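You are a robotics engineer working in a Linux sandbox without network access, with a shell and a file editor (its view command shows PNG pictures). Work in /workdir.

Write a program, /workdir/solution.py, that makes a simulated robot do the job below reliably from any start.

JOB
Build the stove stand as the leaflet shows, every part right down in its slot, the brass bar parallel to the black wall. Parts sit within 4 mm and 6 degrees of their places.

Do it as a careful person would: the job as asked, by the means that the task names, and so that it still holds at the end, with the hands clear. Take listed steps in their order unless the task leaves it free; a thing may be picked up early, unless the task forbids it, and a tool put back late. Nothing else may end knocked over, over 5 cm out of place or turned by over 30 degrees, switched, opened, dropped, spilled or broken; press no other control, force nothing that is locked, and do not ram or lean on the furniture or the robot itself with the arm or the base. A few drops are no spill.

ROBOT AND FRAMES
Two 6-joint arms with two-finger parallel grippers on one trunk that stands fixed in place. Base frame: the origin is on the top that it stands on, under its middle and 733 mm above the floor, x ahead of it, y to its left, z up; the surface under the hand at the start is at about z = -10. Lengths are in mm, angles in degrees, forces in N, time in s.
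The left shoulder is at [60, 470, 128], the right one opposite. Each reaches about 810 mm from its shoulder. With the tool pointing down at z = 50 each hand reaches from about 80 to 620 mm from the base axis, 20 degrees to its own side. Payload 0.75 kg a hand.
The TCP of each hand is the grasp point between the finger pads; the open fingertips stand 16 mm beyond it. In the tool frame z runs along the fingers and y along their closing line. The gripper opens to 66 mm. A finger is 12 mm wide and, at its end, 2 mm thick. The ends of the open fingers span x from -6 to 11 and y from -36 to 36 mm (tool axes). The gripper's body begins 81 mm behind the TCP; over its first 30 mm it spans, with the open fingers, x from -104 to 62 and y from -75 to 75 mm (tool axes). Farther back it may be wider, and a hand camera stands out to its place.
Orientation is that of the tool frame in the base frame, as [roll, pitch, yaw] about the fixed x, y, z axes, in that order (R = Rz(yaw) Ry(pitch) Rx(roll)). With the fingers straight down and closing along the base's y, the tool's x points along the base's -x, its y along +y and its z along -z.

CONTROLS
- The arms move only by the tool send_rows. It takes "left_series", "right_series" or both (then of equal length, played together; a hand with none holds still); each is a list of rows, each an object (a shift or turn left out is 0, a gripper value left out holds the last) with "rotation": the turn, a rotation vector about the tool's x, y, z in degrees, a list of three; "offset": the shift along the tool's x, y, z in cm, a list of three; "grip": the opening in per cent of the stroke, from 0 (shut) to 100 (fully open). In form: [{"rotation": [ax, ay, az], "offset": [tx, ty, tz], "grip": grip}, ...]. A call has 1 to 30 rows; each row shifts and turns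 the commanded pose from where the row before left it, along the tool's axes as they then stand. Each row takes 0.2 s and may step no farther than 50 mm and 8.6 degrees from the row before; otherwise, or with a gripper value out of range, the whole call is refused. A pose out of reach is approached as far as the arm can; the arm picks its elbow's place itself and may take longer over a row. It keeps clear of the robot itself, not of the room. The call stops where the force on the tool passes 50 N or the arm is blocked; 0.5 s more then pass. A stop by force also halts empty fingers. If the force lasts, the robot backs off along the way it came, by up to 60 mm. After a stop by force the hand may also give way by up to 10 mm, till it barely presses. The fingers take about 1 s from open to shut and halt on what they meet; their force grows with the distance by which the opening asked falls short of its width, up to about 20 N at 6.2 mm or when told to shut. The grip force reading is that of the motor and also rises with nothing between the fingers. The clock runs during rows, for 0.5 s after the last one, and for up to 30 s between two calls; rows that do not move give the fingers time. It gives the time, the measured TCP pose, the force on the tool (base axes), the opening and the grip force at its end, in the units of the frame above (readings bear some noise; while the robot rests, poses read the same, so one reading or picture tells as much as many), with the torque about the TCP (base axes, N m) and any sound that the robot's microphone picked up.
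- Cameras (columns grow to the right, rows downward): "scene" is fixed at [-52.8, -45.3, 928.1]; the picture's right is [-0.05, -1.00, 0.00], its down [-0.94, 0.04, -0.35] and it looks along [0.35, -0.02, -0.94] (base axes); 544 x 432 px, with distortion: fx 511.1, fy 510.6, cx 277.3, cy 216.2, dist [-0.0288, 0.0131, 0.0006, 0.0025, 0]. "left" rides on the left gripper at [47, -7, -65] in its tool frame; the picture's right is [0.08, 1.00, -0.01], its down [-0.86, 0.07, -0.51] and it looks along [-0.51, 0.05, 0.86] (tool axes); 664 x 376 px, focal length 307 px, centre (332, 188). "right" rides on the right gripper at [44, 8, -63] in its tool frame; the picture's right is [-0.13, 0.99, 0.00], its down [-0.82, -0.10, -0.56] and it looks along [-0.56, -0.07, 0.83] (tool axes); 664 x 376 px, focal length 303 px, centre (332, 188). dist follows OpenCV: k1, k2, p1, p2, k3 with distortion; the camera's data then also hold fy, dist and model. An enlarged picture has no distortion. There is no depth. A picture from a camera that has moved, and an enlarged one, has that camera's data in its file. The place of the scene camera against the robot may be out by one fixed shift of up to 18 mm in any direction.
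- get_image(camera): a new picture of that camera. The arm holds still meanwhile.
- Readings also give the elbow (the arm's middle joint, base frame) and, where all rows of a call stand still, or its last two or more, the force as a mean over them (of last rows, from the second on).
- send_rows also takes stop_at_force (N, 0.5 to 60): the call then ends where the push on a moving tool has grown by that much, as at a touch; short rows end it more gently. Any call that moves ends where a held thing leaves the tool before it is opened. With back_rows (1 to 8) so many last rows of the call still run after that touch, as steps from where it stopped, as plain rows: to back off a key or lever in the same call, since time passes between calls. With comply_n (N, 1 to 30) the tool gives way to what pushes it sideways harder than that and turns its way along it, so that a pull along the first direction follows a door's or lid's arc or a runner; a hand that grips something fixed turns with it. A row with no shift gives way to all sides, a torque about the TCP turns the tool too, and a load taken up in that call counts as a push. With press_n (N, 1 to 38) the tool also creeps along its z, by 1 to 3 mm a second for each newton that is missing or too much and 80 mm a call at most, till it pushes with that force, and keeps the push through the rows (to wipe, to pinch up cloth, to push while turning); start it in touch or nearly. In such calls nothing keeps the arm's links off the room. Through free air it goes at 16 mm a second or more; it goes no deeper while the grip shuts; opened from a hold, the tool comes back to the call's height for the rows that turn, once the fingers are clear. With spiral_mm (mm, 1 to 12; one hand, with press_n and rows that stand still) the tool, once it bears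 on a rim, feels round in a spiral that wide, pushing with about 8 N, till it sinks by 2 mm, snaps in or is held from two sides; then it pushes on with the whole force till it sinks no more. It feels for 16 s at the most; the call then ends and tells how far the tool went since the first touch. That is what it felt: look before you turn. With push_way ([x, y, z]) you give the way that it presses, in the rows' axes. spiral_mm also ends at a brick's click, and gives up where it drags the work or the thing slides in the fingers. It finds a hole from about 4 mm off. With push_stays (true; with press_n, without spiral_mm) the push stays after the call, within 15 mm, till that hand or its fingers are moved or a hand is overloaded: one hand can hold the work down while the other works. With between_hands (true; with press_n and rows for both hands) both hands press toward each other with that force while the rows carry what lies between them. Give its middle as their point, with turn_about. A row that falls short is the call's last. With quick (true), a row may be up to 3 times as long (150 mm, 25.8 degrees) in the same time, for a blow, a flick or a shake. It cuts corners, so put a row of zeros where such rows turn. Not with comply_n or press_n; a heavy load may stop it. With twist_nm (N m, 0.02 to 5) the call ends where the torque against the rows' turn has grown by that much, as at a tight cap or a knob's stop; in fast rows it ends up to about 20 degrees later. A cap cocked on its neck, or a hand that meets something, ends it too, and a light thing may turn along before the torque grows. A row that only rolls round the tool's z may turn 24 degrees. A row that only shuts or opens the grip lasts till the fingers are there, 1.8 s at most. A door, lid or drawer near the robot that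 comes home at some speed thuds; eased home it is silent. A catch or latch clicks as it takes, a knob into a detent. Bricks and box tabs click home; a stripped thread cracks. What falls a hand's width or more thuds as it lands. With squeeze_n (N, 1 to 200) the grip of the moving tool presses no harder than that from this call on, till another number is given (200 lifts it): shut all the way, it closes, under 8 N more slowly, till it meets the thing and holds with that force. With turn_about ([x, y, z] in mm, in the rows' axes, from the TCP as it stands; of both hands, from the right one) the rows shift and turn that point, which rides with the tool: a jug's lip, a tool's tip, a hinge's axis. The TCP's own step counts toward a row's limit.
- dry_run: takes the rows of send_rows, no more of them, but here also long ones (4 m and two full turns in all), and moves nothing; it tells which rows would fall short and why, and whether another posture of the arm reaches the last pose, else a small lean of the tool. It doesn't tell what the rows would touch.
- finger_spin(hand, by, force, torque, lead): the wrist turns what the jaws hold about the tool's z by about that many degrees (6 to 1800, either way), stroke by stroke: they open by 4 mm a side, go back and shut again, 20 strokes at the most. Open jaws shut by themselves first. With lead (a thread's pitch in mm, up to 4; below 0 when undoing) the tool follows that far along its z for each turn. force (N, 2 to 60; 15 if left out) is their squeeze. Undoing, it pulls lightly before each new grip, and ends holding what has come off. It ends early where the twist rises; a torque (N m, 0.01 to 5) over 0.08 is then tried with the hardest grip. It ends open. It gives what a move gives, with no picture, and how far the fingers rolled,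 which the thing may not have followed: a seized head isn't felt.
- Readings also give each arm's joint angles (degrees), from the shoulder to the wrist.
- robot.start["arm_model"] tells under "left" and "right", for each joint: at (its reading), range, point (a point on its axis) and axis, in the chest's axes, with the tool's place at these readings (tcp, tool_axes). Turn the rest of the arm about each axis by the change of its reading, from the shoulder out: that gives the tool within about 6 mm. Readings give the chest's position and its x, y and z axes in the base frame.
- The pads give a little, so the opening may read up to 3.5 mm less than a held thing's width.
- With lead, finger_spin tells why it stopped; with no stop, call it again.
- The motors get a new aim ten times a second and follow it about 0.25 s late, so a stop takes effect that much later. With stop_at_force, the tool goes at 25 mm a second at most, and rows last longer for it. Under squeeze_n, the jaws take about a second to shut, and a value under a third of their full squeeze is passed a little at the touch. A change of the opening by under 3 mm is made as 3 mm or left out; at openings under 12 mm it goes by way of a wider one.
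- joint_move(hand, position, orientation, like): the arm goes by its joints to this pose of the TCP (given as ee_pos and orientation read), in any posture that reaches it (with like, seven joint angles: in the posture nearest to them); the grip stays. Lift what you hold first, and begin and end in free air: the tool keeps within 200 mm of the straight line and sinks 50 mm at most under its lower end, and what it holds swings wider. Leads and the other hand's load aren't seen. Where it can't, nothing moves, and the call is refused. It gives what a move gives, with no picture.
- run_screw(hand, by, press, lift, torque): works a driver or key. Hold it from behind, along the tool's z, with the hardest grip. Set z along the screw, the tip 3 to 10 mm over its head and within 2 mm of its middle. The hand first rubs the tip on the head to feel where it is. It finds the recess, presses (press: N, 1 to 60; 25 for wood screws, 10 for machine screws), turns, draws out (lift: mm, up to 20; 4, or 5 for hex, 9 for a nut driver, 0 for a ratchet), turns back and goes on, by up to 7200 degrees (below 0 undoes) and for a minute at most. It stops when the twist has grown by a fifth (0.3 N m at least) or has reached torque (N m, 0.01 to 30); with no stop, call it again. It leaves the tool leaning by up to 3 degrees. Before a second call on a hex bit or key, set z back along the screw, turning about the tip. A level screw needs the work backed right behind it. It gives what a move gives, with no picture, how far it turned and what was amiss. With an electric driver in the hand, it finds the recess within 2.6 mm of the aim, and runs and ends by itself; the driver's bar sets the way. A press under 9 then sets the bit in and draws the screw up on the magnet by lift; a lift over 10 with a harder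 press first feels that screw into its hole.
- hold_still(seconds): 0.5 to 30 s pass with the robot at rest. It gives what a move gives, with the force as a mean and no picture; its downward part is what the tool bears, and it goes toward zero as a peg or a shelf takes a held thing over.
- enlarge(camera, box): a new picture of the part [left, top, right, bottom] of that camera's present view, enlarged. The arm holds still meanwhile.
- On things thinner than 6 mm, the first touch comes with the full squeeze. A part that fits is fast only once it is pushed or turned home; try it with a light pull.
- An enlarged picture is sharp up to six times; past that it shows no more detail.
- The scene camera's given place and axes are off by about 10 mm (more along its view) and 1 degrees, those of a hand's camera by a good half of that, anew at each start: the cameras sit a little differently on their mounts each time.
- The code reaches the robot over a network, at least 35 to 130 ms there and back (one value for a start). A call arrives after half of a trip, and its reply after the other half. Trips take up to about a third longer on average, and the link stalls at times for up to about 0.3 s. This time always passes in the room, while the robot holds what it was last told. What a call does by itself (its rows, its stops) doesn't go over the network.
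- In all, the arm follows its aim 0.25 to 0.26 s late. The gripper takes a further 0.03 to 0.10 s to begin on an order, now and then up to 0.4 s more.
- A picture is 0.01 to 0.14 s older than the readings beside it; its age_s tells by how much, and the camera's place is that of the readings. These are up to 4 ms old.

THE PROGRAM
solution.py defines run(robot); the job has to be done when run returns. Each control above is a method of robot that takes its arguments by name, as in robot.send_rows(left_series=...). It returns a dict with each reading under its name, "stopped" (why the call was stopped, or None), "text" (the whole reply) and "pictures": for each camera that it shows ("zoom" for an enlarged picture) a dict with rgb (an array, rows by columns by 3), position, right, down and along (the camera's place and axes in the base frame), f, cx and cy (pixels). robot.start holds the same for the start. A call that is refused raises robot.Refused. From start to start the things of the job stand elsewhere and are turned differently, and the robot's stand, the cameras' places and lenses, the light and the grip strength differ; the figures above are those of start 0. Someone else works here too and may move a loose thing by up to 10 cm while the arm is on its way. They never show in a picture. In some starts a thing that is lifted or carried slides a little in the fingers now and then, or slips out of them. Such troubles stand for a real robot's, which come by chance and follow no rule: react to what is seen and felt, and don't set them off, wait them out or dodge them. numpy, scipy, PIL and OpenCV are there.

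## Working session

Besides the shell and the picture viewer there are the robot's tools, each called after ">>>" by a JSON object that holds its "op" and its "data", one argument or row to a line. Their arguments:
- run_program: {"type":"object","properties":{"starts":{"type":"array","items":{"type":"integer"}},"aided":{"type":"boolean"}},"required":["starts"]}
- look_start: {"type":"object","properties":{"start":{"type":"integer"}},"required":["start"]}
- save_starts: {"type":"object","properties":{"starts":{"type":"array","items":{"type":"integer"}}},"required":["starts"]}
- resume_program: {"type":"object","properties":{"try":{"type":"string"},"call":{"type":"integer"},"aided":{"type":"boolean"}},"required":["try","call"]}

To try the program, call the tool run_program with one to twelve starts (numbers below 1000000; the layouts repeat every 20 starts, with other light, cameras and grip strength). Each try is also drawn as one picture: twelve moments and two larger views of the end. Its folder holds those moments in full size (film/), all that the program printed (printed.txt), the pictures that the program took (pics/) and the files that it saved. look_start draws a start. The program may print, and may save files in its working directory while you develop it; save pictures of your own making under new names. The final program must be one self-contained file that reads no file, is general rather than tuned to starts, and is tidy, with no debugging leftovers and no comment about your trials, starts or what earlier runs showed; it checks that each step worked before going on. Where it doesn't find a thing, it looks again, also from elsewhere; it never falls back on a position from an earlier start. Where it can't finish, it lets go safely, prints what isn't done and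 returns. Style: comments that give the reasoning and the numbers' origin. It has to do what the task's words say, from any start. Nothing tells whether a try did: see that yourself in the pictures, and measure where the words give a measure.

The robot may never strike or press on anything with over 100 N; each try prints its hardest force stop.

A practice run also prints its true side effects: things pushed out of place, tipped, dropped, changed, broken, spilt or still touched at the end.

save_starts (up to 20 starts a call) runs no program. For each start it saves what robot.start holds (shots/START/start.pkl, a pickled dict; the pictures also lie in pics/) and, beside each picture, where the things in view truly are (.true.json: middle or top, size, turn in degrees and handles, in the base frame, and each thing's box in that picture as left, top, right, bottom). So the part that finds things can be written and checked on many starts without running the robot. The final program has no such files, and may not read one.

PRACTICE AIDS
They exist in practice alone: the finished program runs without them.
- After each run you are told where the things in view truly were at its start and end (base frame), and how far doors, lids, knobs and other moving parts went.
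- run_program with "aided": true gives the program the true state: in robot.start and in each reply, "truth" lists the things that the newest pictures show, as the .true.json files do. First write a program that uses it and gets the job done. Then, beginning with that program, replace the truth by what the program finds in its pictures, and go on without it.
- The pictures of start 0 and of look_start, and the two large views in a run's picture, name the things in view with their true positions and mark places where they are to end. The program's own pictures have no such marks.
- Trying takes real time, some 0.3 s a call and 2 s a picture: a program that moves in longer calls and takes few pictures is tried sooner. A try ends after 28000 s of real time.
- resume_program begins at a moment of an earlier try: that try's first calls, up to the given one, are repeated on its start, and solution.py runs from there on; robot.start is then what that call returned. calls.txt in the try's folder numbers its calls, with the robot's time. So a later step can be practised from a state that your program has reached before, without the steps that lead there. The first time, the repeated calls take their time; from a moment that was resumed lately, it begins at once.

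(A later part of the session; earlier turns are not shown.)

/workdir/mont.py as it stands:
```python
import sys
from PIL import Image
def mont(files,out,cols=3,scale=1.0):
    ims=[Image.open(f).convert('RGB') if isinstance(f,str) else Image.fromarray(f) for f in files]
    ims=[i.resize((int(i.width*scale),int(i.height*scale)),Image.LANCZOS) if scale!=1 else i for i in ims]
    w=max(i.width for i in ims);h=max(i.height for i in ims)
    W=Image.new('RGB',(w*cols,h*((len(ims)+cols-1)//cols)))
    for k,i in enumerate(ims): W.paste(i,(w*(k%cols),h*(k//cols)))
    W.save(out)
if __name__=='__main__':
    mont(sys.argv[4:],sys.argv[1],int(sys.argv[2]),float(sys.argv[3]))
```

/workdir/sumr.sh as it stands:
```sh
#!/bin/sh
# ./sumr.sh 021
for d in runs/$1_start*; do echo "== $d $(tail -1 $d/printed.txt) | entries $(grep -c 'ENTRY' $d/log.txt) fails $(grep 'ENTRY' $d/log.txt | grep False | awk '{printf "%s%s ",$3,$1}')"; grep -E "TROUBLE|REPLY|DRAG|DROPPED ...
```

>>> {"op": "run_program", "data": {
  "starts": [90,91,92,93,94,95,96,97,98,99]
}}

```text
start 90: the program ran to its end; ended at 736 s after 442 calls; force stops 0; side effects: none; picture: runs/028_start90/film.png
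truly, at the start (base frame, mm): cast foot middle [285.0, -26.0, 6.0], turned -69.0 degrees; priming dish middle [157.0, 220.0, 2.0], turned 36.0 degrees; purple burner middle [120.0, 23.0, 11.0], turned 19.0 degrees; grooved post middle [367.0, 311.0, 42.0], turned 79.0 degrees; grooved post middle [362.0, 267.0, 42.0], turned 83.0 degrees; grooved post middle [357.0, 223.0, 42.0], turned 83.0 degrees; grooved post middle [351.0, 178.0, 42.0], turned 83.0 degrees; vented wall middle [144.0, -344.0, 32.0], turned -179.0 degrees; vented wall middle [143.0, -311.0, 32.0], turned -179.0 degrees; vented wall middle [142.0, -277.0, 32.0], turned -179.0 degrees; port wall middle [141.0, -244.0, 32.0], turned -179.0 degrees; brass cross bar middle [140.0, -175.0, 15.0], turned -179.0 degrees; steel cross bar middle [140.0, -209.0, 15.0], turned -179.0 degrees; leaflet middle [512.0, -115.0, 118.0], turned -101.0 degrees; post holder middle [359.0, 245.0, 5.0], turned -97.0 degrees; plate holder middle [142.0, -260.0, 4.0], turned -89.0 degrees
truly, at the end (base frame, mm): cast foot middle [285.0, -26.0, 6.0], turned -69.0 degrees; priming dish middle [284.0, -27.0, 18.0], turned 60.0 degrees; purple burner middle [285.0, -27.0, 29.0], turned 8.0 degrees; grooved post middle [345.0, -53.0, 41.0], turned 21.0 degrees; grooved post middle [258.0, -86.0, 41.0], turned 21.0 degrees; grooved post middle [311.0, 34.0, 41.0], turned 21.0 degrees; grooved post middle [224.0, 0.0, 41.0], turned 21.0 degrees; vented wall middle [302.0, -70.0, 48.0], turned -159.0 degrees; vented wall middle [267.0, 16.0, 48.0], turned 22.0 degrees; vented wall middle [328.0, -10.0, 48.0], turned -69.0 degrees; port wall middle [241.0, -43.0, 48.0], turned -68.0 degrees; brass cross bar middle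 [285.0, -26.0, 78.0], turned -68.0 degrees; steel cross bar middle [285.0, -27.0, 78.0], turned -159.0 degrees; post holder middle [358.0, 246.0, 5.0], turned -97.0 degrees; plate holder middle [142.0, -261.0, 4.0], turned -89.0 degrees
The stand is built.

start 91: the program ran to its end; ended at 897 s after 536 calls; force stops 0; side effects: none; picture: runs/028_start91/film.png
truly, at the start (base frame, mm): cast foot middle [439.0, -70.0, 3.0], turned -114.0 degrees; purple burner middle [465.0, 371.0, 9.0], turned 177.0 degrees; grooved post middle [569.0, 194.0, 44.0], turned 152.0 degrees; grooved post middle [543.0, 151.0, 44.0], turned -31.0 degrees; grooved post middle [517.0, 108.0, 44.0], turned 59.0 degrees; grooved post middle [491.0, 66.0, 44.0], turned -28.0 degrees; vented wall middle [399.0, -416.0, 32.0], turned -175.0 degrees; vented wall middle [395.0, -378.0, 32.0], turned -176.0 degrees; vented wall middle [392.0, -340.0, 32.0], turned -175.0 degrees; port wall middle [389.0, -304.0, 32.0], turned -175.0 degrees; brass cross bar middle [383.0, -226.0, 14.0], turned -175.0 degrees; steel cross bar middle [386.0, -264.0, 14.0], turned -175.0 degrees; plate holder middle [391.0, -321.0, 1.0], turned -85.0 degrees; leaflet middle [725.0, -10.0, 118.0], turned -94.0 degrees; post holder middle [530.0, 130.0, 2.0], turned -121.0 degrees
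truly, at the end (base frame, mm): cast foot middle [307.0, -30.0, 3.0], turned -160.0 degrees; priming dish middle [307.0, -31.0, 17.0], turned -30.0 degrees; purple burner middle [307.0, -32.0, 29.0], turned -73.0 degrees; grooved post middle [374.0, -61.0, 43.0], turned 110.0 degrees; grooved post middle [276.0, -97.0, 43.0], turned -70.0 degrees; grooved post middle [337.0, 37.0, 43.0], turned 21.0 degrees; grooved post middle [240.0, 1.0, 43.0], turned -160.0 degrees; vented wall middle [356.0, -13.0, 50.0], turned 111.0 degrees; vented wall middle [289.0, 18.0, 50.0], turned 20.0 degrees; vented wall middle [325.0, -79.0, 50.0], turned -160.0 degrees; port wall middle [258.0, -49.0, 50.0], turned -70.0 degrees; brass cross bar middle [307.0, -31.0, 84.0], turned -70.0 degrees; steel cross bar middle [307.0, -31.0, 84.0], turned -160.0 degrees; plate holder middle [391.0, -322.0, 1.0], turned -85.0 degrees
The stand is built.

start 92: the program ran to its end; ended at 763 s after 459 calls; force stops 0; side effects: none; picture: runs/028_start92/film.png
truly, at the start (base frame, mm): cast foot middle [240.0, 3.0, 4.0], turned 105.0 degrees; priming dish middle [-50.0, 280.0, 1.0], turned 109.0 degrees; purple burner middle [107.0, -4.0, 10.0], turned -16.0 degrees; grooved post middle [226.0, 343.0, 42.0], turned 93.0 degrees; grooved post middle [229.0, 297.0, 42.0], turned 93.0 degrees; grooved post middle [231.0, 250.0, 42.0], turned -81.0 degrees; grooved post middle [234.0, 204.0, 42.0], turned 93.0 degrees; vented wall middle [374.0, -293.0, 31.0], turned -152.0 degrees; vented wall middle [357.0, -262.0, 31.0], turned -152.0 degrees; vented wall middle [340.0, -231.0, 31.0], turned -152.0 degrees; port wall middle [324.0, -201.0, 31.0], turned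 -152.0 degrees; brass cross bar middle [290.0, -137.0, 15.0], turned -152.0 degrees; steel cross bar middle [307.0, -169.0, 15.0], turned -152.0 degrees; leaflet middle [474.0, 98.0, 125.0], turned -75.0 degrees; post holder middle [230.0, 274.0, 3.0], turned -87.0 degrees; plate holder middle [332.0, -215.0, 3.0], turned -62.0 degrees
truly, at the end (base frame, mm): cast foot middle [240.0, 3.0, 4.0], turned 105.0 degrees; priming dish middle [239.0, 3.0, 17.0], turned 152.0 degrees; purple burner middle [239.0, 3.0, 29.0], turned 30.0 degrees; grooved post middle [274.0, 63.0, 41.0], turned 16.0 degrees; grooved post middle [180.0, 37.0, 41.0], turned 105.0 degrees; grooved post middle [299.0, -31.0, 41.0], turned -75.0 degrees; grooved post middle [206.0, -56.0, 41.0], turned 105.0 degrees; vented wall middle [226.0, 50.0, 48.0], turned 15.0 degrees; vented wall middle [287.0, 15.0, 48.0], turned 105.0 degrees; vented wall middle [253.0, -44.0, 48.0], turned -165.0 degrees; port wall middle [192.0, -10.0, 48.0], turned -75.0 degrees; brass cross bar middle [240.0, 3.0, 80.0], turned -74.0 degrees; steel cross bar middle [241.0, 2.0, 80.0], turned -165.0 degrees; post holder middle [229.0, 275.0, 3.0], turned -87.0 degrees; plate holder middle [332.0, -218.0, 3.0], turned -61.0 degrees
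The stand is built.

start 93: the program ran to its end; ended at 904 s after 520 calls; force stops 0; side effects: none; picture: runs/028_start93/film.png
truly, at the start (base frame, mm): cast foot middle [408.0, -60.0, 5.0], turned -93.0 degrees; priming dish middle [224.0, -74.0, 1.0], turned -83.0 degrees; purple burner middle [271.0, 376.0, 10.0], turned -78.0 degrees; grooved post middle [254.0, 275.0, 43.0], turned 179.0 degrees; grooved post middle [255.0, 228.0, 43.0], turned 91.0 degrees; grooved post middle [255.0, 181.0, 43.0], turned -95.0 degrees; grooved post middle [256.0, 134.0, 43.0], turned 177.0 degrees; vented wall middle [405.0, -414.0, 32.0], turned 169.0 degrees; vented wall middle [412.0, -379.0, 32.0], turned 169.0 degrees; vented wall middle [419.0, -344.0, 32.0], turned 169.0 degrees; port wall middle [426.0, -309.0, 32.0], turned 169.0 degrees; brass cross bar middle [440.0, -239.0, 15.0], turned 169.0 degrees; steel cross bar middle [433.0, -274.0, 15.0], turned 169.0 degrees; plate holder middle [423.0, -326.0, 3.0], turned -101.0 degrees; post holder middle [255.0, 204.0, 4.0], turned -89.0 degrees; leaflet middle [617.0, 11.0, 120.0], turned -92.0 degrees
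truly, at the end (base frame, mm): cast foot middle [329.0, -8.0, 5.0], turned -78.0 degrees; priming dish middle [329.0, -9.0, 18.0], turned -73.0 degrees; purple burner middle [329.0, -8.0, 29.0], turned 28.0 degrees; grooved post middle [271.0, 30.0, 42.0], turned 102.0 degrees; grooved post middle [291.0, -66.0, 42.0], turned -78.0 degrees; grooved post middle [366.0, 50.0, 42.0], turned -79.0 degrees; grooved post middle [386.0, -46.0, 42.0], turned 12.0 degrees; vented wall middle [318.0, 39.0, 49.0], turned 12.0 degrees; vented wall middle [376.0, 1.0, 49.0], turned 102.0 degrees; vented wall middle [338.0, -56.0, 49.0], turned -168.0 degrees; port wall middle [281.0, -19.0, 49.0], turned -78.0 degrees; brass cross bar middle [328.0, -9.0, 80.0], turned -78.0 degrees; steel cross bar middle [328.0, -9.0, 80.0], turned -168.0 degrees; plate holder middle [422.0, -327.0, 3.0], turned -101.0 degrees; post holder middle [250.0, 209.0, 4.0], turned -90.0 degrees
The stand is built.

start 94: the program ran to its end; ended at 808 s after 488 calls; force stops 0; side effects: none; picture: runs/028_start94/film.png
truly, at the start (base frame, mm): cast foot middle [216.0, -110.0, 8.0], turned 34.0 degrees; priming dish middle [372.0, -136.0, 4.0], turned 53.0 degrees; purple burner middle [444.0, -51.0, 14.0], turned -9.0 degrees; grooved post middle [283.0, 196.0, 49.0], turned -12.0 degrees; grooved post middle [271.0, 147.0, 49.0], turned 77.0 degrees; grooved post middle [260.0, 98.0, 49.0], turned 75.0 degrees; grooved post middle [248.0, 49.0, 49.0], turned 74.0 degrees; vented wall middle [235.0, -540.0, 37.0], turned 169.0 degrees; vented wall middle [242.0, -502.0, 37.0], turned 169.0 degrees; vented wall middle [249.0, -465.0, 37.0], turned 169.0 degrees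; port wall middle [256.0, -427.0, 37.0], turned 169.0 degrees; brass cross bar middle [271.0, -352.0, 19.0], turned 169.0 degrees; steel cross bar middle [263.0, -390.0, 19.0], turned 169.0 degrees; plate holder middle [253.0, -446.0, 6.0], turned -101.0 degrees; post holder middle [266.0, 123.0, 7.0], turned -103.0 degrees
truly, at the end (base frame, mm): cast foot middle [159.0, -54.0, 8.0], turned 50.0 degrees; priming dish middle [160.0, -54.0, 22.0], turned 102.0 degrees; purple burner middle [161.0, -54.0, 34.0], turned 10.0 degrees; grooved post middle [233.0, -47.0, 48.0], turned 50.0 degrees; grooved post middle [86.0, -61.0, 48.0], turned -40.0 degrees; grooved post middle [152.0, 20.0, 48.0], turned 140.0 degrees; grooved post middle [166.0, -128.0, 48.0], turned 50.0 degrees; vented wall middle [192.0, -14.0, 55.0], turned -40.0 degrees; vented wall middle [126.0, -95.0, 55.0], turned 140.0 degrees; vented wall middle [199.0, -88.0, 55.0], turned -129.0 degrees; port wall middle [119.0, -21.0, 55.0], turned -130.0 degrees; brass cross bar middle [159.0, -54.0, 89.0], turned -129.0 degrees; steel cross bar middle [159.0, -54.0, 89.0], turned -40.0 degrees; plate holder middle [251.0, -453.0, 6.0], turned -101.0 degrees
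The stand is built.

start 95: the program ran to its end; ended at 613 s after 360 calls; force stops 0; side effects: none; picture: runs/028_start95/film.png
truly, at the start (base frame, mm): cast foot middle [270.0, 73.0, 12.0], turned 98.0 degrees; priming dish middle [503.0, -16.0, 8.0], turned -6.0 degrees; purple burner middle [205.0, 347.0, 18.0], turned -174.0 degrees; grooved post middle [476.0, 346.0, 52.0], turned -172.0 degrees; grooved post middle [485.0, 297.0, 52.0], turned 100.0 degrees; grooved post middle [493.0, 248.0, 52.0], turned 100.0 degrees; grooved post middle [502.0, 200.0, 52.0], turned 100.0 degrees; vented wall middle [548.0, -392.0, 40.0], turned -151.0 degrees; vented wall middle [530.0, -360.0, 40.0], turned -151.0 degrees; vented wall middle [512.0, -327.0, 40.0], turned -151.0 degrees; port wall middle [493.0, -294.0, 40.0], turned -151.0 degrees; brass cross bar middle [457.0, -229.0, 23.0], turned -151.0 degrees; steel cross bar middle [475.0, -261.0, 23.0], turned -151.0 degrees; plate holder middle [503.0, -311.0, 10.0], turned -61.0 degrees; post holder middle [489.0, 273.0, 11.0], turned -80.0 degrees
truly, at the end (base frame, mm): cast foot middle [241.0, 10.0, 12.0], turned 107.0 degrees; priming dish middle [241.0, 11.0, 26.0], turned -9.0 degrees; purple burner middle [241.0, 12.0, 37.0], turned 173.0 degrees; grooved post middle [305.0, -24.0, 51.0], turned 107.0 degrees; grooved post middle [206.0, -53.0, 51.0], turned 15.0 degrees; grooved post middle [275.0, 74.0, 51.0], turned 17.0 degrees; grooved post middle [177.0, 45.0, 51.0], turned 17.0 degrees; vented wall middle [548.0, -392.0, 40.0], turned -151.0 degrees; vented wall middle [530.0, -360.0, 40.0], turned -151.0 degrees; vented wall middle [512.0, -327.0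, 40.0], turned -151.0 degrees; port wall middle [493.0, -294.0, 40.0], turned -151.0 degrees; brass cross bar middle [457.0, -229.0, 23.0], turned -151.0 degrees; steel cross bar middle [475.0, -261.0, 23.0], turned -151.0 degrees; plate holder middle [503.0, -311.0, 10.0], turned -61.0 degrees; post holder middle [478.0, 279.0, 11.0], turned -80.0 degrees
Not done: the fingers missed the red wall.
Parts still to be fitted: red wall, red wall, red wall, black wall, brass bar, steel bar

start 96: the program ran to its end; ended at 579 s after 340 calls; force stops 0; side effects: none; picture: runs/028_start96/film.png
truly, at the start (base frame, mm): cast foot middle [360.0, -19.0, 11.0], turned 80.0 degrees; priming dish middle [365.0, 410.0, 6.0], turned -5.0 degrees; purple burner middle [198.0, 299.0, 17.0], turned -39.0 degrees; grooved post middle [418.0, 293.0, 56.0], turned 82.0 degrees; grooved post middle [409.0, 237.0, 56.0], turned -99.0 degrees; grooved post middle [400.0, 182.0, 56.0], turned -4.0 degrees; grooved post middle [391.0, 126.0, 56.0], turned -15.0 degrees; vented wall middle [197.0, -359.0, 43.0], turned 152.0 degrees; vented wall middle [217.0, -321.0, 43.0], turned 152.0 degrees; vented wall middle [237.0, -283.0, 43.0], turned 152.0 degrees; port wall middle [257.0, -245.0, 43.0], turned 152.0 degrees; brass cross bar middle [297.0, -169.0, 23.0], turned 152.0 degrees; steel cross bar middle [277.0, -207.0, 23.0], turned 152.0 degrees; post holder middle [405.0, 210.0, 10.0], turned -99.0 degrees; plate holder middle [247.0, -264.0, 8.0], turned -118.0 degrees; leaflet middle [687.0, -159.0, 135.0], turned -101.0 degrees
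truly, at the end (base frame, mm): cast foot middle [346.0, -16.0, 11.0], turned 90.0 degrees; priming dish middle [346.0, -17.0, 26.0], turned 26.0 degrees; purple burner middle [347.0, -18.0, 40.0], turned 170.0 degrees; grooved post middle [404.0, -75.0, 55.0], turned 180.0 degrees; grooved post middle [287.0, -74.0, 55.0], turned 0.0 degrees; grooved post middle [287.0, 43.0, 55.0], turned -90.0 degrees; grooved post middle [405.0, 42.0, 55.0], turned 180.0 degrees; vented wall middle [197.0, -359.0, 43.0], turned 152.0 degrees; vented wall middle [217.0, -321.0, 43.0], turned 152.0 degrees; vented wall middle [237.0, -283.0, 43.0], turned 152.0 degrees; port wall middle [257.0, -245.0, 43.0], turned 152.0 degrees; brass cross bar middle [297.0, -169.0, 23.0], turned 152.0 degrees; steel cross bar middle [277.0, -207.0, 23.0], turned 152.0 degrees; plate holder middle [247.0, -264.0, 8.0], turned -118.0 degrees; post holder middle [403.0, 211.0, 10.0], turned -100.0 degrees
Not done: no arm can bring the red wall to its place.
Parts still to be fitted: red wall, red wall, red wall, black wall, brass bar, steel bar

start 97: the program ran to its end; ended at 853 s after 502 calls; force stops 0; side effects: none; picture: runs/028_start97/film.png
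truly, at the start (base frame, mm): cast foot middle [370.0, 126.0, 6.0], turned -167.0 degrees; priming dish middle [231.0, 152.0, 2.0], turned 112.0 degrees; purple burner middle [183.0, 319.0, 12.0], turned 11.0 degrees; grooved post middle [273.0, 416.0, 45.0], turned 93.0 degrees; grooved post middle [280.0, 368.0, 45.0], turned 104.0 degrees; grooved post middle [286.0, 320.0, 45.0], turned 98.0 degrees; grooved post middle [293.0, 272.0, 45.0], turned 98.0 degrees; vented wall middle [323.0, -254.0, 34.0], turned -168.0 degrees; vented wall middle [315.0, -217.0, 34.0], turned -168.0 degrees; vented wall middle [307.0, -181.0, 34.0], turned -168.0 degrees; port wall middle [300.0, -147.0, 34.0], turned -168.0 degrees; brass cross bar middle [284.0, -73.0, 16.0], turned -168.0 degrees; steel cross bar middle [292.0, -109.0, 16.0], turned -168.0 degrees; post holder middle [283.0, 344.0, 5.0], turned -82.0 degrees; plate holder middle [303.0, -163.0, 4.0], turned -78.0 degrees; leaflet middle [606.0, 26.0, 135.0], turned -78.0 degrees
truly, at the end (base frame, mm): cast foot middle [210.0, 46.0, 6.0], turned -157.0 degrees; priming dish middle [210.0, 46.0, 19.0], turned 138.0 degrees; purple burner middle [210.0, 46.0, 31.0], turned 131.0 degrees; grooved post middle [183.0, -20.0, 44.0], turned 23.0 degrees; grooved post middle [276.0, 20.0, 44.0], turned 23.0 degrees; grooved post middle [143.0, 73.0, 44.0], turned 23.0 degrees; grooved post middle [236.0, 113.0, 44.0], turned 114.0 degrees; vented wall middle [189.0, 92.0, 51.0], turned 23.0 degrees; vented wall middle [256.0, 66.0, 51.0], turned 114.0 degrees; vented wall middle [230.0, 0.0, 51.0], turned -156.0 degrees; port wall middle [163.0, 25.0, 51.0], turned -66.0 degrees; brass cross bar middle [211.0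, 45.0, 84.0], turned -66.0 degrees; steel cross bar middle [210.0, 46.0, 84.0], turned -156.0 degrees; post holder middle [282.0, 345.0, 5.0], turned -82.0 degrees; plate holder middle [303.0, -165.0, 4.0], turned -78.0 degrees
The stand is built.

start 98: the program ran to its end; ended at 790 s after 471 calls; force stops 0; side effects: none; picture: runs/028_start98/film.png
truly, at the start (base frame, mm): cast foot middle [297.0, 5.0, 7.0], turned 167.0 degrees; priming dish middle [219.0, 399.0, 3.0], turned -112.0 degrees; purple burner middle [107.0, 228.0, 12.0], turned -51.0 degrees; grooved post middle [369.0, 271.0, 44.0], turned 157.0 degrees; grooved post middle [350.0, 230.0, 44.0], turned 68.0 degrees; grooved post middle [331.0, 189.0, 44.0], turned 65.0 degrees; grooved post middle [311.0, 147.0, 44.0], turned 65.0 degrees; vented wall middle [281.0, -306.0, 33.0], turned -168.0 degrees; vented wall middle [274.0, -272.0, 33.0], turned -168.0 degrees; vented wall middle [267.0, -238.0, 33.0], turned -168.0 degrees; port wall middle [261.0, -206.0, 33.0], turned -168.0 degrees; brass cross bar middle [247.0, -136.0, 17.0], turned -168.0 degrees; steel cross bar middle [254.0, -170.0, 17.0], turned -168.0 degrees; post holder middle [340.0, 209.0, 6.0], turned -115.0 degrees; plate holder middle [264.0, -221.0, 5.0], turned -78.0 degrees; leaflet middle [586.0, 133.0, 120.0], turned -88.0 degrees
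truly, at the end (base frame, mm): cast foot middle [283.0, -17.0, 7.0], turned 172.0 degrees; priming dish middle [283.0, -17.0, 20.0], turned 148.0 degrees; purple burner middle [282.0, -17.0, 31.0], turned -29.0 degrees; grooved post middle [323.0, -70.0, 43.0], turned -98.0 degrees; grooved post middle [229.0, -57.0, 43.0], turned -8.0 degrees; grooved post middle [336.0, 23.0, 43.0], turned -8.0 degrees; grooved post middle [243.0, 37.0, 43.0], turned -9.0 degrees; vented wall middle [289.0, 30.0, 50.0], turned -8.0 degrees; vented wall middle [329.0, -23.0, 50.0], turned -98.0 degrees; vented wall middle [275.0, -63.0, 50.0], turned 172.0 degrees; port wall middle [236.0, -9.0, 50.0], turned -98.0 degrees; brass cross bar middle [282.0, -16.0, 81.0], turned -99.0 degrees; steel cross bar middle [282.0, -16.0, 81.0], turned -9.0 degrees; plate holder middle [264.0, -226.0, 5.0], turned -78.0 degrees; post holder middle [334.0, 212.0, 6.0], turned -114.0 degrees
The stand is built.

start 99: the program ran to its end; ended at 763 s after 465 calls; force stops 0; side effects: none; picture: runs/028_start99/film.png
truly, at the start (base frame, mm): cast foot middle [331.0, 6.0, 7.0], turned 158.0 degrees; priming dish middle [180.0, 70.0, 3.0], turned 142.0 degrees; purple burner middle [318.0, 395.0, 13.0], turned 136.0 degrees; grooved post middle [376.0, 308.0, 47.0], turned 89.0 degrees; grooved post middle [376.0, 258.0, 47.0], turned -177.0 degrees; grooved post middle [375.0, 209.0, 47.0], turned 89.0 degrees; grooved post middle [374.0, 159.0, 47.0], turned 89.0 degrees; vented wall middle [261.0, -337.0, 36.0], turned -170.0 degrees; vented wall middle [255.0, -300.0, 36.0], turned -170.0 degrees; vented wall middle [248.0, -263.0, 36.0], turned -170.0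 degrees; port wall middle [242.0, -227.0, 36.0], turned -170.0 degrees; brass cross bar middle [228.0, -151.0, 18.0], turned -170.0 degrees; steel cross bar middle [235.0, -188.0, 18.0], turned -170.0 degrees; post holder middle [375.0, 234.0, 6.0], turned -91.0 degrees; plate holder middle [245.0, -244.0, 5.0], turned -80.0 degrees; leaflet middle [596.0, -36.0, 131.0], turned -83.0 degrees
truly, at the end (base frame, mm): cast foot middle [278.0, -24.0, 7.0], turned 171.0 degrees; priming dish middle [278.0, -24.0, 21.0], turned 164.0 degrees; purple burner middle [279.0, -25.0, 33.0], turned -114.0 degrees; grooved post middle [321.0, -83.0, 46.0], turned 171.0 degrees; grooved post middle [219.0, -67.0, 46.0], turned 81.0 degrees; grooved post middle [337.0, 19.0, 46.0], turned -9.0 degrees; grooved post middle [235.0, 35.0, 46.0], turned -9.0 degrees; vented wall middle [285.0, 26.0, 54.0], turned -9.0 degrees; vented wall middle [328.0, -33.0, 54.0], turned -99.0 degrees; vented wall middle [270.0, -76.0, 54.0], turned 171.0 degrees; port wall middle [226.0, -17.0, 54.0], turned -99.0 degrees; brass cross bar middle [278.0, -26.0, 87.0], turned -98.0 degrees; steel cross bar middle [278.0, -25.0, 87.0], turned 171.0 degrees; post holder middle [372.0, 235.0, 6.0], turned -90.0 degrees; plate holder middle [245.0, -250.0, 5.0], turned -80.0 degrees
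The stand is built.
```

```bash
cd /workdir && ./sumr.sh 028; echo; grep -E "candidate plate|slots|joints|leaflet" runs/028_start95/log.txt | cut -c1-260;  grep -E "plate holder" runs/028_start95/log.txt | cut -c1-140 | tail -22; awk '/CHECKPOINT 6/{p=1} p' runs/028_start95/log.txt | cut -c1-140 | head -24
```

```text
== runs/028_start90 The stand is built. | entries 12 fails 
== runs/028_start91 The stand is built. | entries 15 fails dish[109] post[250] post[256] 
[156] DRAG 120.2 -8.64 332.54 left [-51.73  51.73  12.93] [-15.79 169.31  -0.89   0.03  -0.17 -32.32]
[177] DRAG 56.34 -9.6 201.18 left [-51.73  51.73  12.93] [-26.12 114.48  -0.14  -0.02  -0.03 -21.73]
== runs/028_start92 The stand is built. | entries 12 fails 
== runs/028_start93 The stand is built. | entries 12 fails 
[137] TROUBLE the burner isn't where it should be
[173] DRAG 91.61 -12 387.12 left [48.47 48.47 12.12] [ 39.61 105.66   0.02  -0.04   0.01  16.98]
[193] DRAG 11.0 -11.04 170.01 left [48.47 48.47 12.12] [24.36 16.04 -0.11 -0.01 -0.01 -2.99]
== runs/028_start94 The stand is built. | entries 13 fails post[215] 
[131] DRAG 53.32 -3.43 356.37 left [52.03 52.03 13.01] [-19.54  88.09  -0.24  -0.06   0.07  30.8 ]
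[151] DRAG 27.4 1.09 28.27 left [52.03 52.03 13.01] [17.6  23.73  0.   -0.    0.    2.06]
== runs/028_start95 Parts still to be fitted: red wall, red wall, red wall, black wall, brass bar, steel bar | entries 6 fails 
[134] DRAG 65.38 -12 36.07 right [-51.07 -51.07  12.77] [-38.42 -67.19  -0.03  -0.02   0.01   8.08]
[277] TROUBLE the fingers missed the red wall
[292] TROUBLE the fingers missed the red wall
[307] TROUBLE the fingers missed the red wall
[322] TROUBLE the fingers missed the red wall
[337] TROUBLE the fingers missed the red wall
[352] TROUBLE the fingers missed the red wall
== runs/028_start96 Parts still to be fitted: red wall, red wall, red wall, black wall, brass bar, steel bar | entries 6 fails 
[139] DRAG 54.19 44.56 53.16 left [ 58.19 -58.19  14.55] [ 6.36 10.36  0.    0.   -0.    5.52]
[153] DRAG 46.91 34.49 335.6 right [58.19 58.19 14.55] [-5.77 11.03  0.    0.02  0.01  5.47]
[167] DRAG 42.69 34.62 62.28 left [ 58.19 -58.19  14.55] [ 4.11  4.36  0.02 -0.02  0.    2.79]
[179] DRAG 39.68 31.62 60.98 left [ 58.19 -58.19  14.55] [ 4.22  4.27 -0.02  0.01  0.    2.79]
[314] TROUBLE no arm can bring the red wall to its place
[318] TROUBLE no arm can bring the red wall to its place
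[322] TROUBLE no arm can bring the red wall to its place
[326] TROUBLE no arm can bring the red wall to its place
[330] TROUBLE no arm can bring the red wall to its place
[334] TROUBLE no arm can bring the red wall to its place
== runs/028_start97 The stand is built. | entries 12 fails 
[136] DRAG 126.28 42.68 33.17 right [-50.31 -50.31  12.58] [-62.62 -64.63  -0.07  -0.    -0.     0.54]
[156] DRAG 60.53 2.82 412.24 left [-50.31  50.31  12.58] [-171.28   25.7    -0.46   -0.1    -0.09   30.52]
[176] DRAG 49.88 4.89 400.87 right [-50.31 -50.31  12.58] [-84.75  10.54  -0.28   0.08  -0.07 -27.95]
== runs/028_start98 The stand is built. | entries 12 fails 
[139] DRAG 22.88 -6.81 62.97 right [-46.84  46.84  11.71] [-25.06  12.8    0.06   0.01   0.     4.57]
== runs/028_start99 The stand is built. | entries 12 fails 
[138] DRAG 58.42 -11.99 351.37 right [51.47 51.47 12.87] [-40.7   37.44   0.13   0.07  -0.02  27.94]

[44] joints 12 [271.05  73.46   1.71   7.68  -1.78] [0.34 0.26 0.52 0.41 0.37 0.27]
[62] candidate plate holder 0.83 [ 503.   -309.     11.53] [0. 0. 1.] 120.0
[66] leaflet 0.48 [596.  72.] -100.0 [np.int64(-247), np.int64(184)]
[73] slots [(64, 0.0, 102, 0.98), (64, 0.0, 88, 0.0), (22, 0.0, 42, 0.0), (43, 0.0, 91, 0.98), (64, 0.0, 81, 0.98), (64, 0.0, 75, 0.44)]
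[73] slots [-95, -57, -19, 95, 57, 19]
[62] candidate plate holder 0.83 [ 503.   -309.     11.53] [0. 0. 1.] 120.0
[64]     plate holder [16.4   0.82  1.86  0.36 -0.2  -0.82] sup 0.7 172
[64]     plate holder [45.06  0.1   2.45  0.25 -0.39 -0.86] sup 0.98 256
[64]     plate holder [30.06  0.1   2.45  0.25 -0.39 -0.86] sup 0.98 256
[64]     plate holder [15.07  0.1   2.46  0.25 -0.39 -0.86] sup 0.98 256
[64]     plate holder [ 0.07  0.1   2.47  0.24 -0.38 -0.86] sup 0.98 256
[64]     plate holder [-14.92   0.1    2.47   0.24  -0.38  -0.86] sup 0.98 256
[64]     plate holder [-29.92   0.09   2.48   0.24  -0.37  -0.86] sup 0.98 256
[64]     plate holder [-44.91   0.09   2.48   0.24  -0.37  -0.85] sup 0.98 256
[64]     plate holder [-38.31  -0.14   2.18   0.34  -0.11  -0.8 ] sup 0.77 196
[68]     plate holder [ 0.13 -0.03 -0.24  0.12 -0.07  0.04] sup 0.98 255
[70]     plate holder [-0.52 -0.37 -1.3  -0.43  0.26  0.04] sup 1.0 192
[73]     plate holder [ 1.13 -0.27 -0.94 -0.02  0.06  0.12] sup 0.99 190
[271]     plate holder [-0.18  0.92 -2.26  0.05  0.25  0.03] sup 0.57 194
[287]     plate holder [0.12 0.07 0.12 0.03 0.1  0.07] sup 0.63 212
[302]     plate holder [ 0.47  0.37  2.02  0.18 -1.29  0.26] sup 0.61 206
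[317]     plate holder [-0.13 -0.03  0.64  0.01 -0.29  0.07] sup 0.58 206
[332]     plate holder [ 0.85  0.7   1.27  0.19 -0.69  0.3 ] sup 0.59 205
[347]     plate holder [-0.3   0.16  0.14  0.04 -0.3   0.08] sup 0.59 205
[266] CHECKPOINT 6 466.5
[266] seated? red wall [ 138.09 -345.48  -17.28] [10.76  0.76 12.45]
[266] PLAN red wall right 0.52 16.0
[267] route right 0 13.57 30
[268] watch 1.89 -inf
[268] route left 0 22 30
[268] route left 0 22 30
[271]     plate holder [-0.18  0.92 -2.26  0.05  0.25  0.03] sup 0.57 194
[272]     red wall [-1.21  2.   -1.23 -2.9  -0.07 -0.01] sup 0.69 146
[276] at [-0.35 -1.6  -0.47  0.18 -0.16  0.19]
[277] shut [-0.35 -1.59  0.16  0.16 -0.13 -0.09] 0.0 2.46
[277] TROUBLE the fingers missed the red wall
[283] seated? red wall [ 136.86 -341.75  -19.7 ] [ 8.14  0.36 12.48]
[283] PLAN red wall right 0.52 16.0
[284] route right 0 14.44 30
[285] watch 1.89 1.87
[287]     plate holder [0.12 0.07 0.12 0.03 0.1  0.07] sup 0.63 212
[288]     red wall [-1.74 -1.46 -1.43 -2.93 -0.11  0.02] sup 0.71 148
[291] at [0.4  1.04 0.26 0.26 0.08 0.11]
[292] shut [1.02 0.55 1.44 0.26 0.18 0.13] 0.0 2.46
[292] TROUBLE the fingers missed the red wall
[298] seated? red wall [ 134.98 -341.85  -20.86] [ 5.34 -0.09 12.56]
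[298] PLAN red wall right 0.52 16.0
[299] route right 0 15.39 30
```

```bash
cd /workdir && grep -E "stretch|DRAG|drag |joints|PLAN" runs/028_start96/log.txt | cut -c1-170;  awk '/CHECKPOINT 6/{p=1} p' runs/028_start96/log.txt | cut -c1-140 | head -8
```

```text
[46] joints 12 [356.38 -16.54  -0.09  80.74  11.9 ] [0.28 0.27 0.28 0.33 0.3  0.33]
[84] PLAN dish left 0.07 -0.0
[84] PLAN dish left 0.07 -0.0
[111] PLAN burner left 0.29 8.0
[111] PLAN burner left 0.29 8.0
[139] stretch 54.19
[139] DRAG 54.19 44.56 53.16 left [ 58.19 -58.19  14.55] [ 6.36 10.36  0.    0.   -0.    5.52]
[147] drag [-2.35  1.06 -1.45 -0.08 -0.78 -0.31] [-0.21 -0.29 -0.23 -0.11  0.5  -0.04] [-1.   2.6  1.6]
[148] drag [-4.49  1.64 -1.46  0.12 -0.78 -0.5 ] [-0.31 -0.29 -0.23 -0.01  0.61  0.17] [ 12.3 -12.5   7.3]
[149] drag [-3.51  1.54 -1.45  0.12 -0.78 -0.4 ] [-0.41 -0.29 -0.23  0.09  0.91  0.31] [ 11.1 -12.    7.3]
[153] stretch 46.91
[153] DRAG 46.91 34.49 335.6 right [58.19 58.19 14.55] [-5.77 11.03  0.    0.02  0.01  5.47]
[161] drag [-2.01 -5.57 -0.58  0.23 -0.83  0.18] [ 0.02 -0.09 -0.54  0.1   0.81  0.01] [-1.5 -5.   1.7]
[162] drag [-1.23 -8.28  0.15  0.2  -0.12  0.5 ] [ 0.41 -0.09 -0.54  0.26  0.74  0.2 ] [ 8.6 13.4  6. ]
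[163] drag [-1.27 -8.37  0.25  0.2  -0.12  0.6 ] [ 0.8  -0.09 -0.54  0.41  0.66  0.31] [7.  7.9 3.4]
[167] stretch 42.69
[167] DRAG 42.69 34.62 62.28 left [ 58.19 -58.19  14.55] [ 4.11  4.36  0.02 -0.02  0.    2.79]
[174] drag [-5.79  0.76  0.2  -0.09 -0.77 -0.6 ] [-0.14 -0.34 -0.19 -0.18  0.01  0.32] [ 10.5 -13.9   5.4]
[175] drag [-5.8   0.75  0.14  0.12 -0.98 -0.09] [-0.2  -0.34 -0.19 -0.08  0.38  0.28] [  9.2 -10.6   5.4]
[179] stretch 39.68
[179] DRAG 39.68 31.62 60.98 left [ 58.19 -58.19  14.55] [ 4.22  4.27 -0.02  0.01  0.    2.79]
[186] drag [-4.95  1.29  0.43  0.03 -0.67 -0.11] [-0.2  -0.38  0.01 -0.04 -0.14 -0.23] [  9.1 -12.2   5.2]
[187] drag [-4.89  1.21  0.43  0.03 -0.67 -0.11] [-0.27 -0.38  0.01 -0.02 -0.   -0.26] [  9.9 -11.8   6. ]
[191] stretch 36.23
[191] PLAN post left 1.69 32.0
[223] PLAN post left 0.53 16.0
[253] PLAN post left 0.2 8.0
[282] PLAN post left 0.03 -0.0
[314] CHECKPOINT 6 544.3
[314] seated? red wall [126.01 364.21 -21.  ] [ -0.54   0.   -27.23]
[314] TROUBLE no arm can bring the red wall to its place
[318] seated? red wall [126.01 364.21 -21.  ] [ -0.54   0.   -27.23]
[318] TROUBLE no arm can bring the red wall to its place
[322] seated? red wall [126.01 364.21 -21.  ] [ -0.54   0.   -27.23]
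[322] TROUBLE no arm can bring the red wall to its place
[326] seated? red wall [126.01 364.21 -21.  ] [ -0.54   0.   -27.23]
```

```bash
cd /workdir && ls runs/028_start95/ov | sed -n '14,24p' | tr '\n' ' '; ls runs/028_start96/film | tr '\n' ' '; python3 mont.py /tmp/m1.png 2 1 runs/028_start95/ov/0068_plate_holder0.jpg runs/028_start95/ov/0070_plate_holder0.jpg
```

```text
0044_sight0.jpg 0064_plate_holder0.jpg 0066_post_holder0.jpg 0068_plate_holder0.jpg 0070_plate_holder0.jpg 0073_black_wall0.jpg 0073_black_wall1.jpg 0073_black_wall2.jpg 0073_brass_bar0.jpg 0073_brass_bar1.jpg 0073_brass_bar2.jpg 00_0s.png 01_28s.png 02_57s.png 03_91s.png 04_121s.png 05_154s.png 06_191s.png 07_241s.png 08_300s.png 09_395s.png 10_489s.png 11_579s.png 
```

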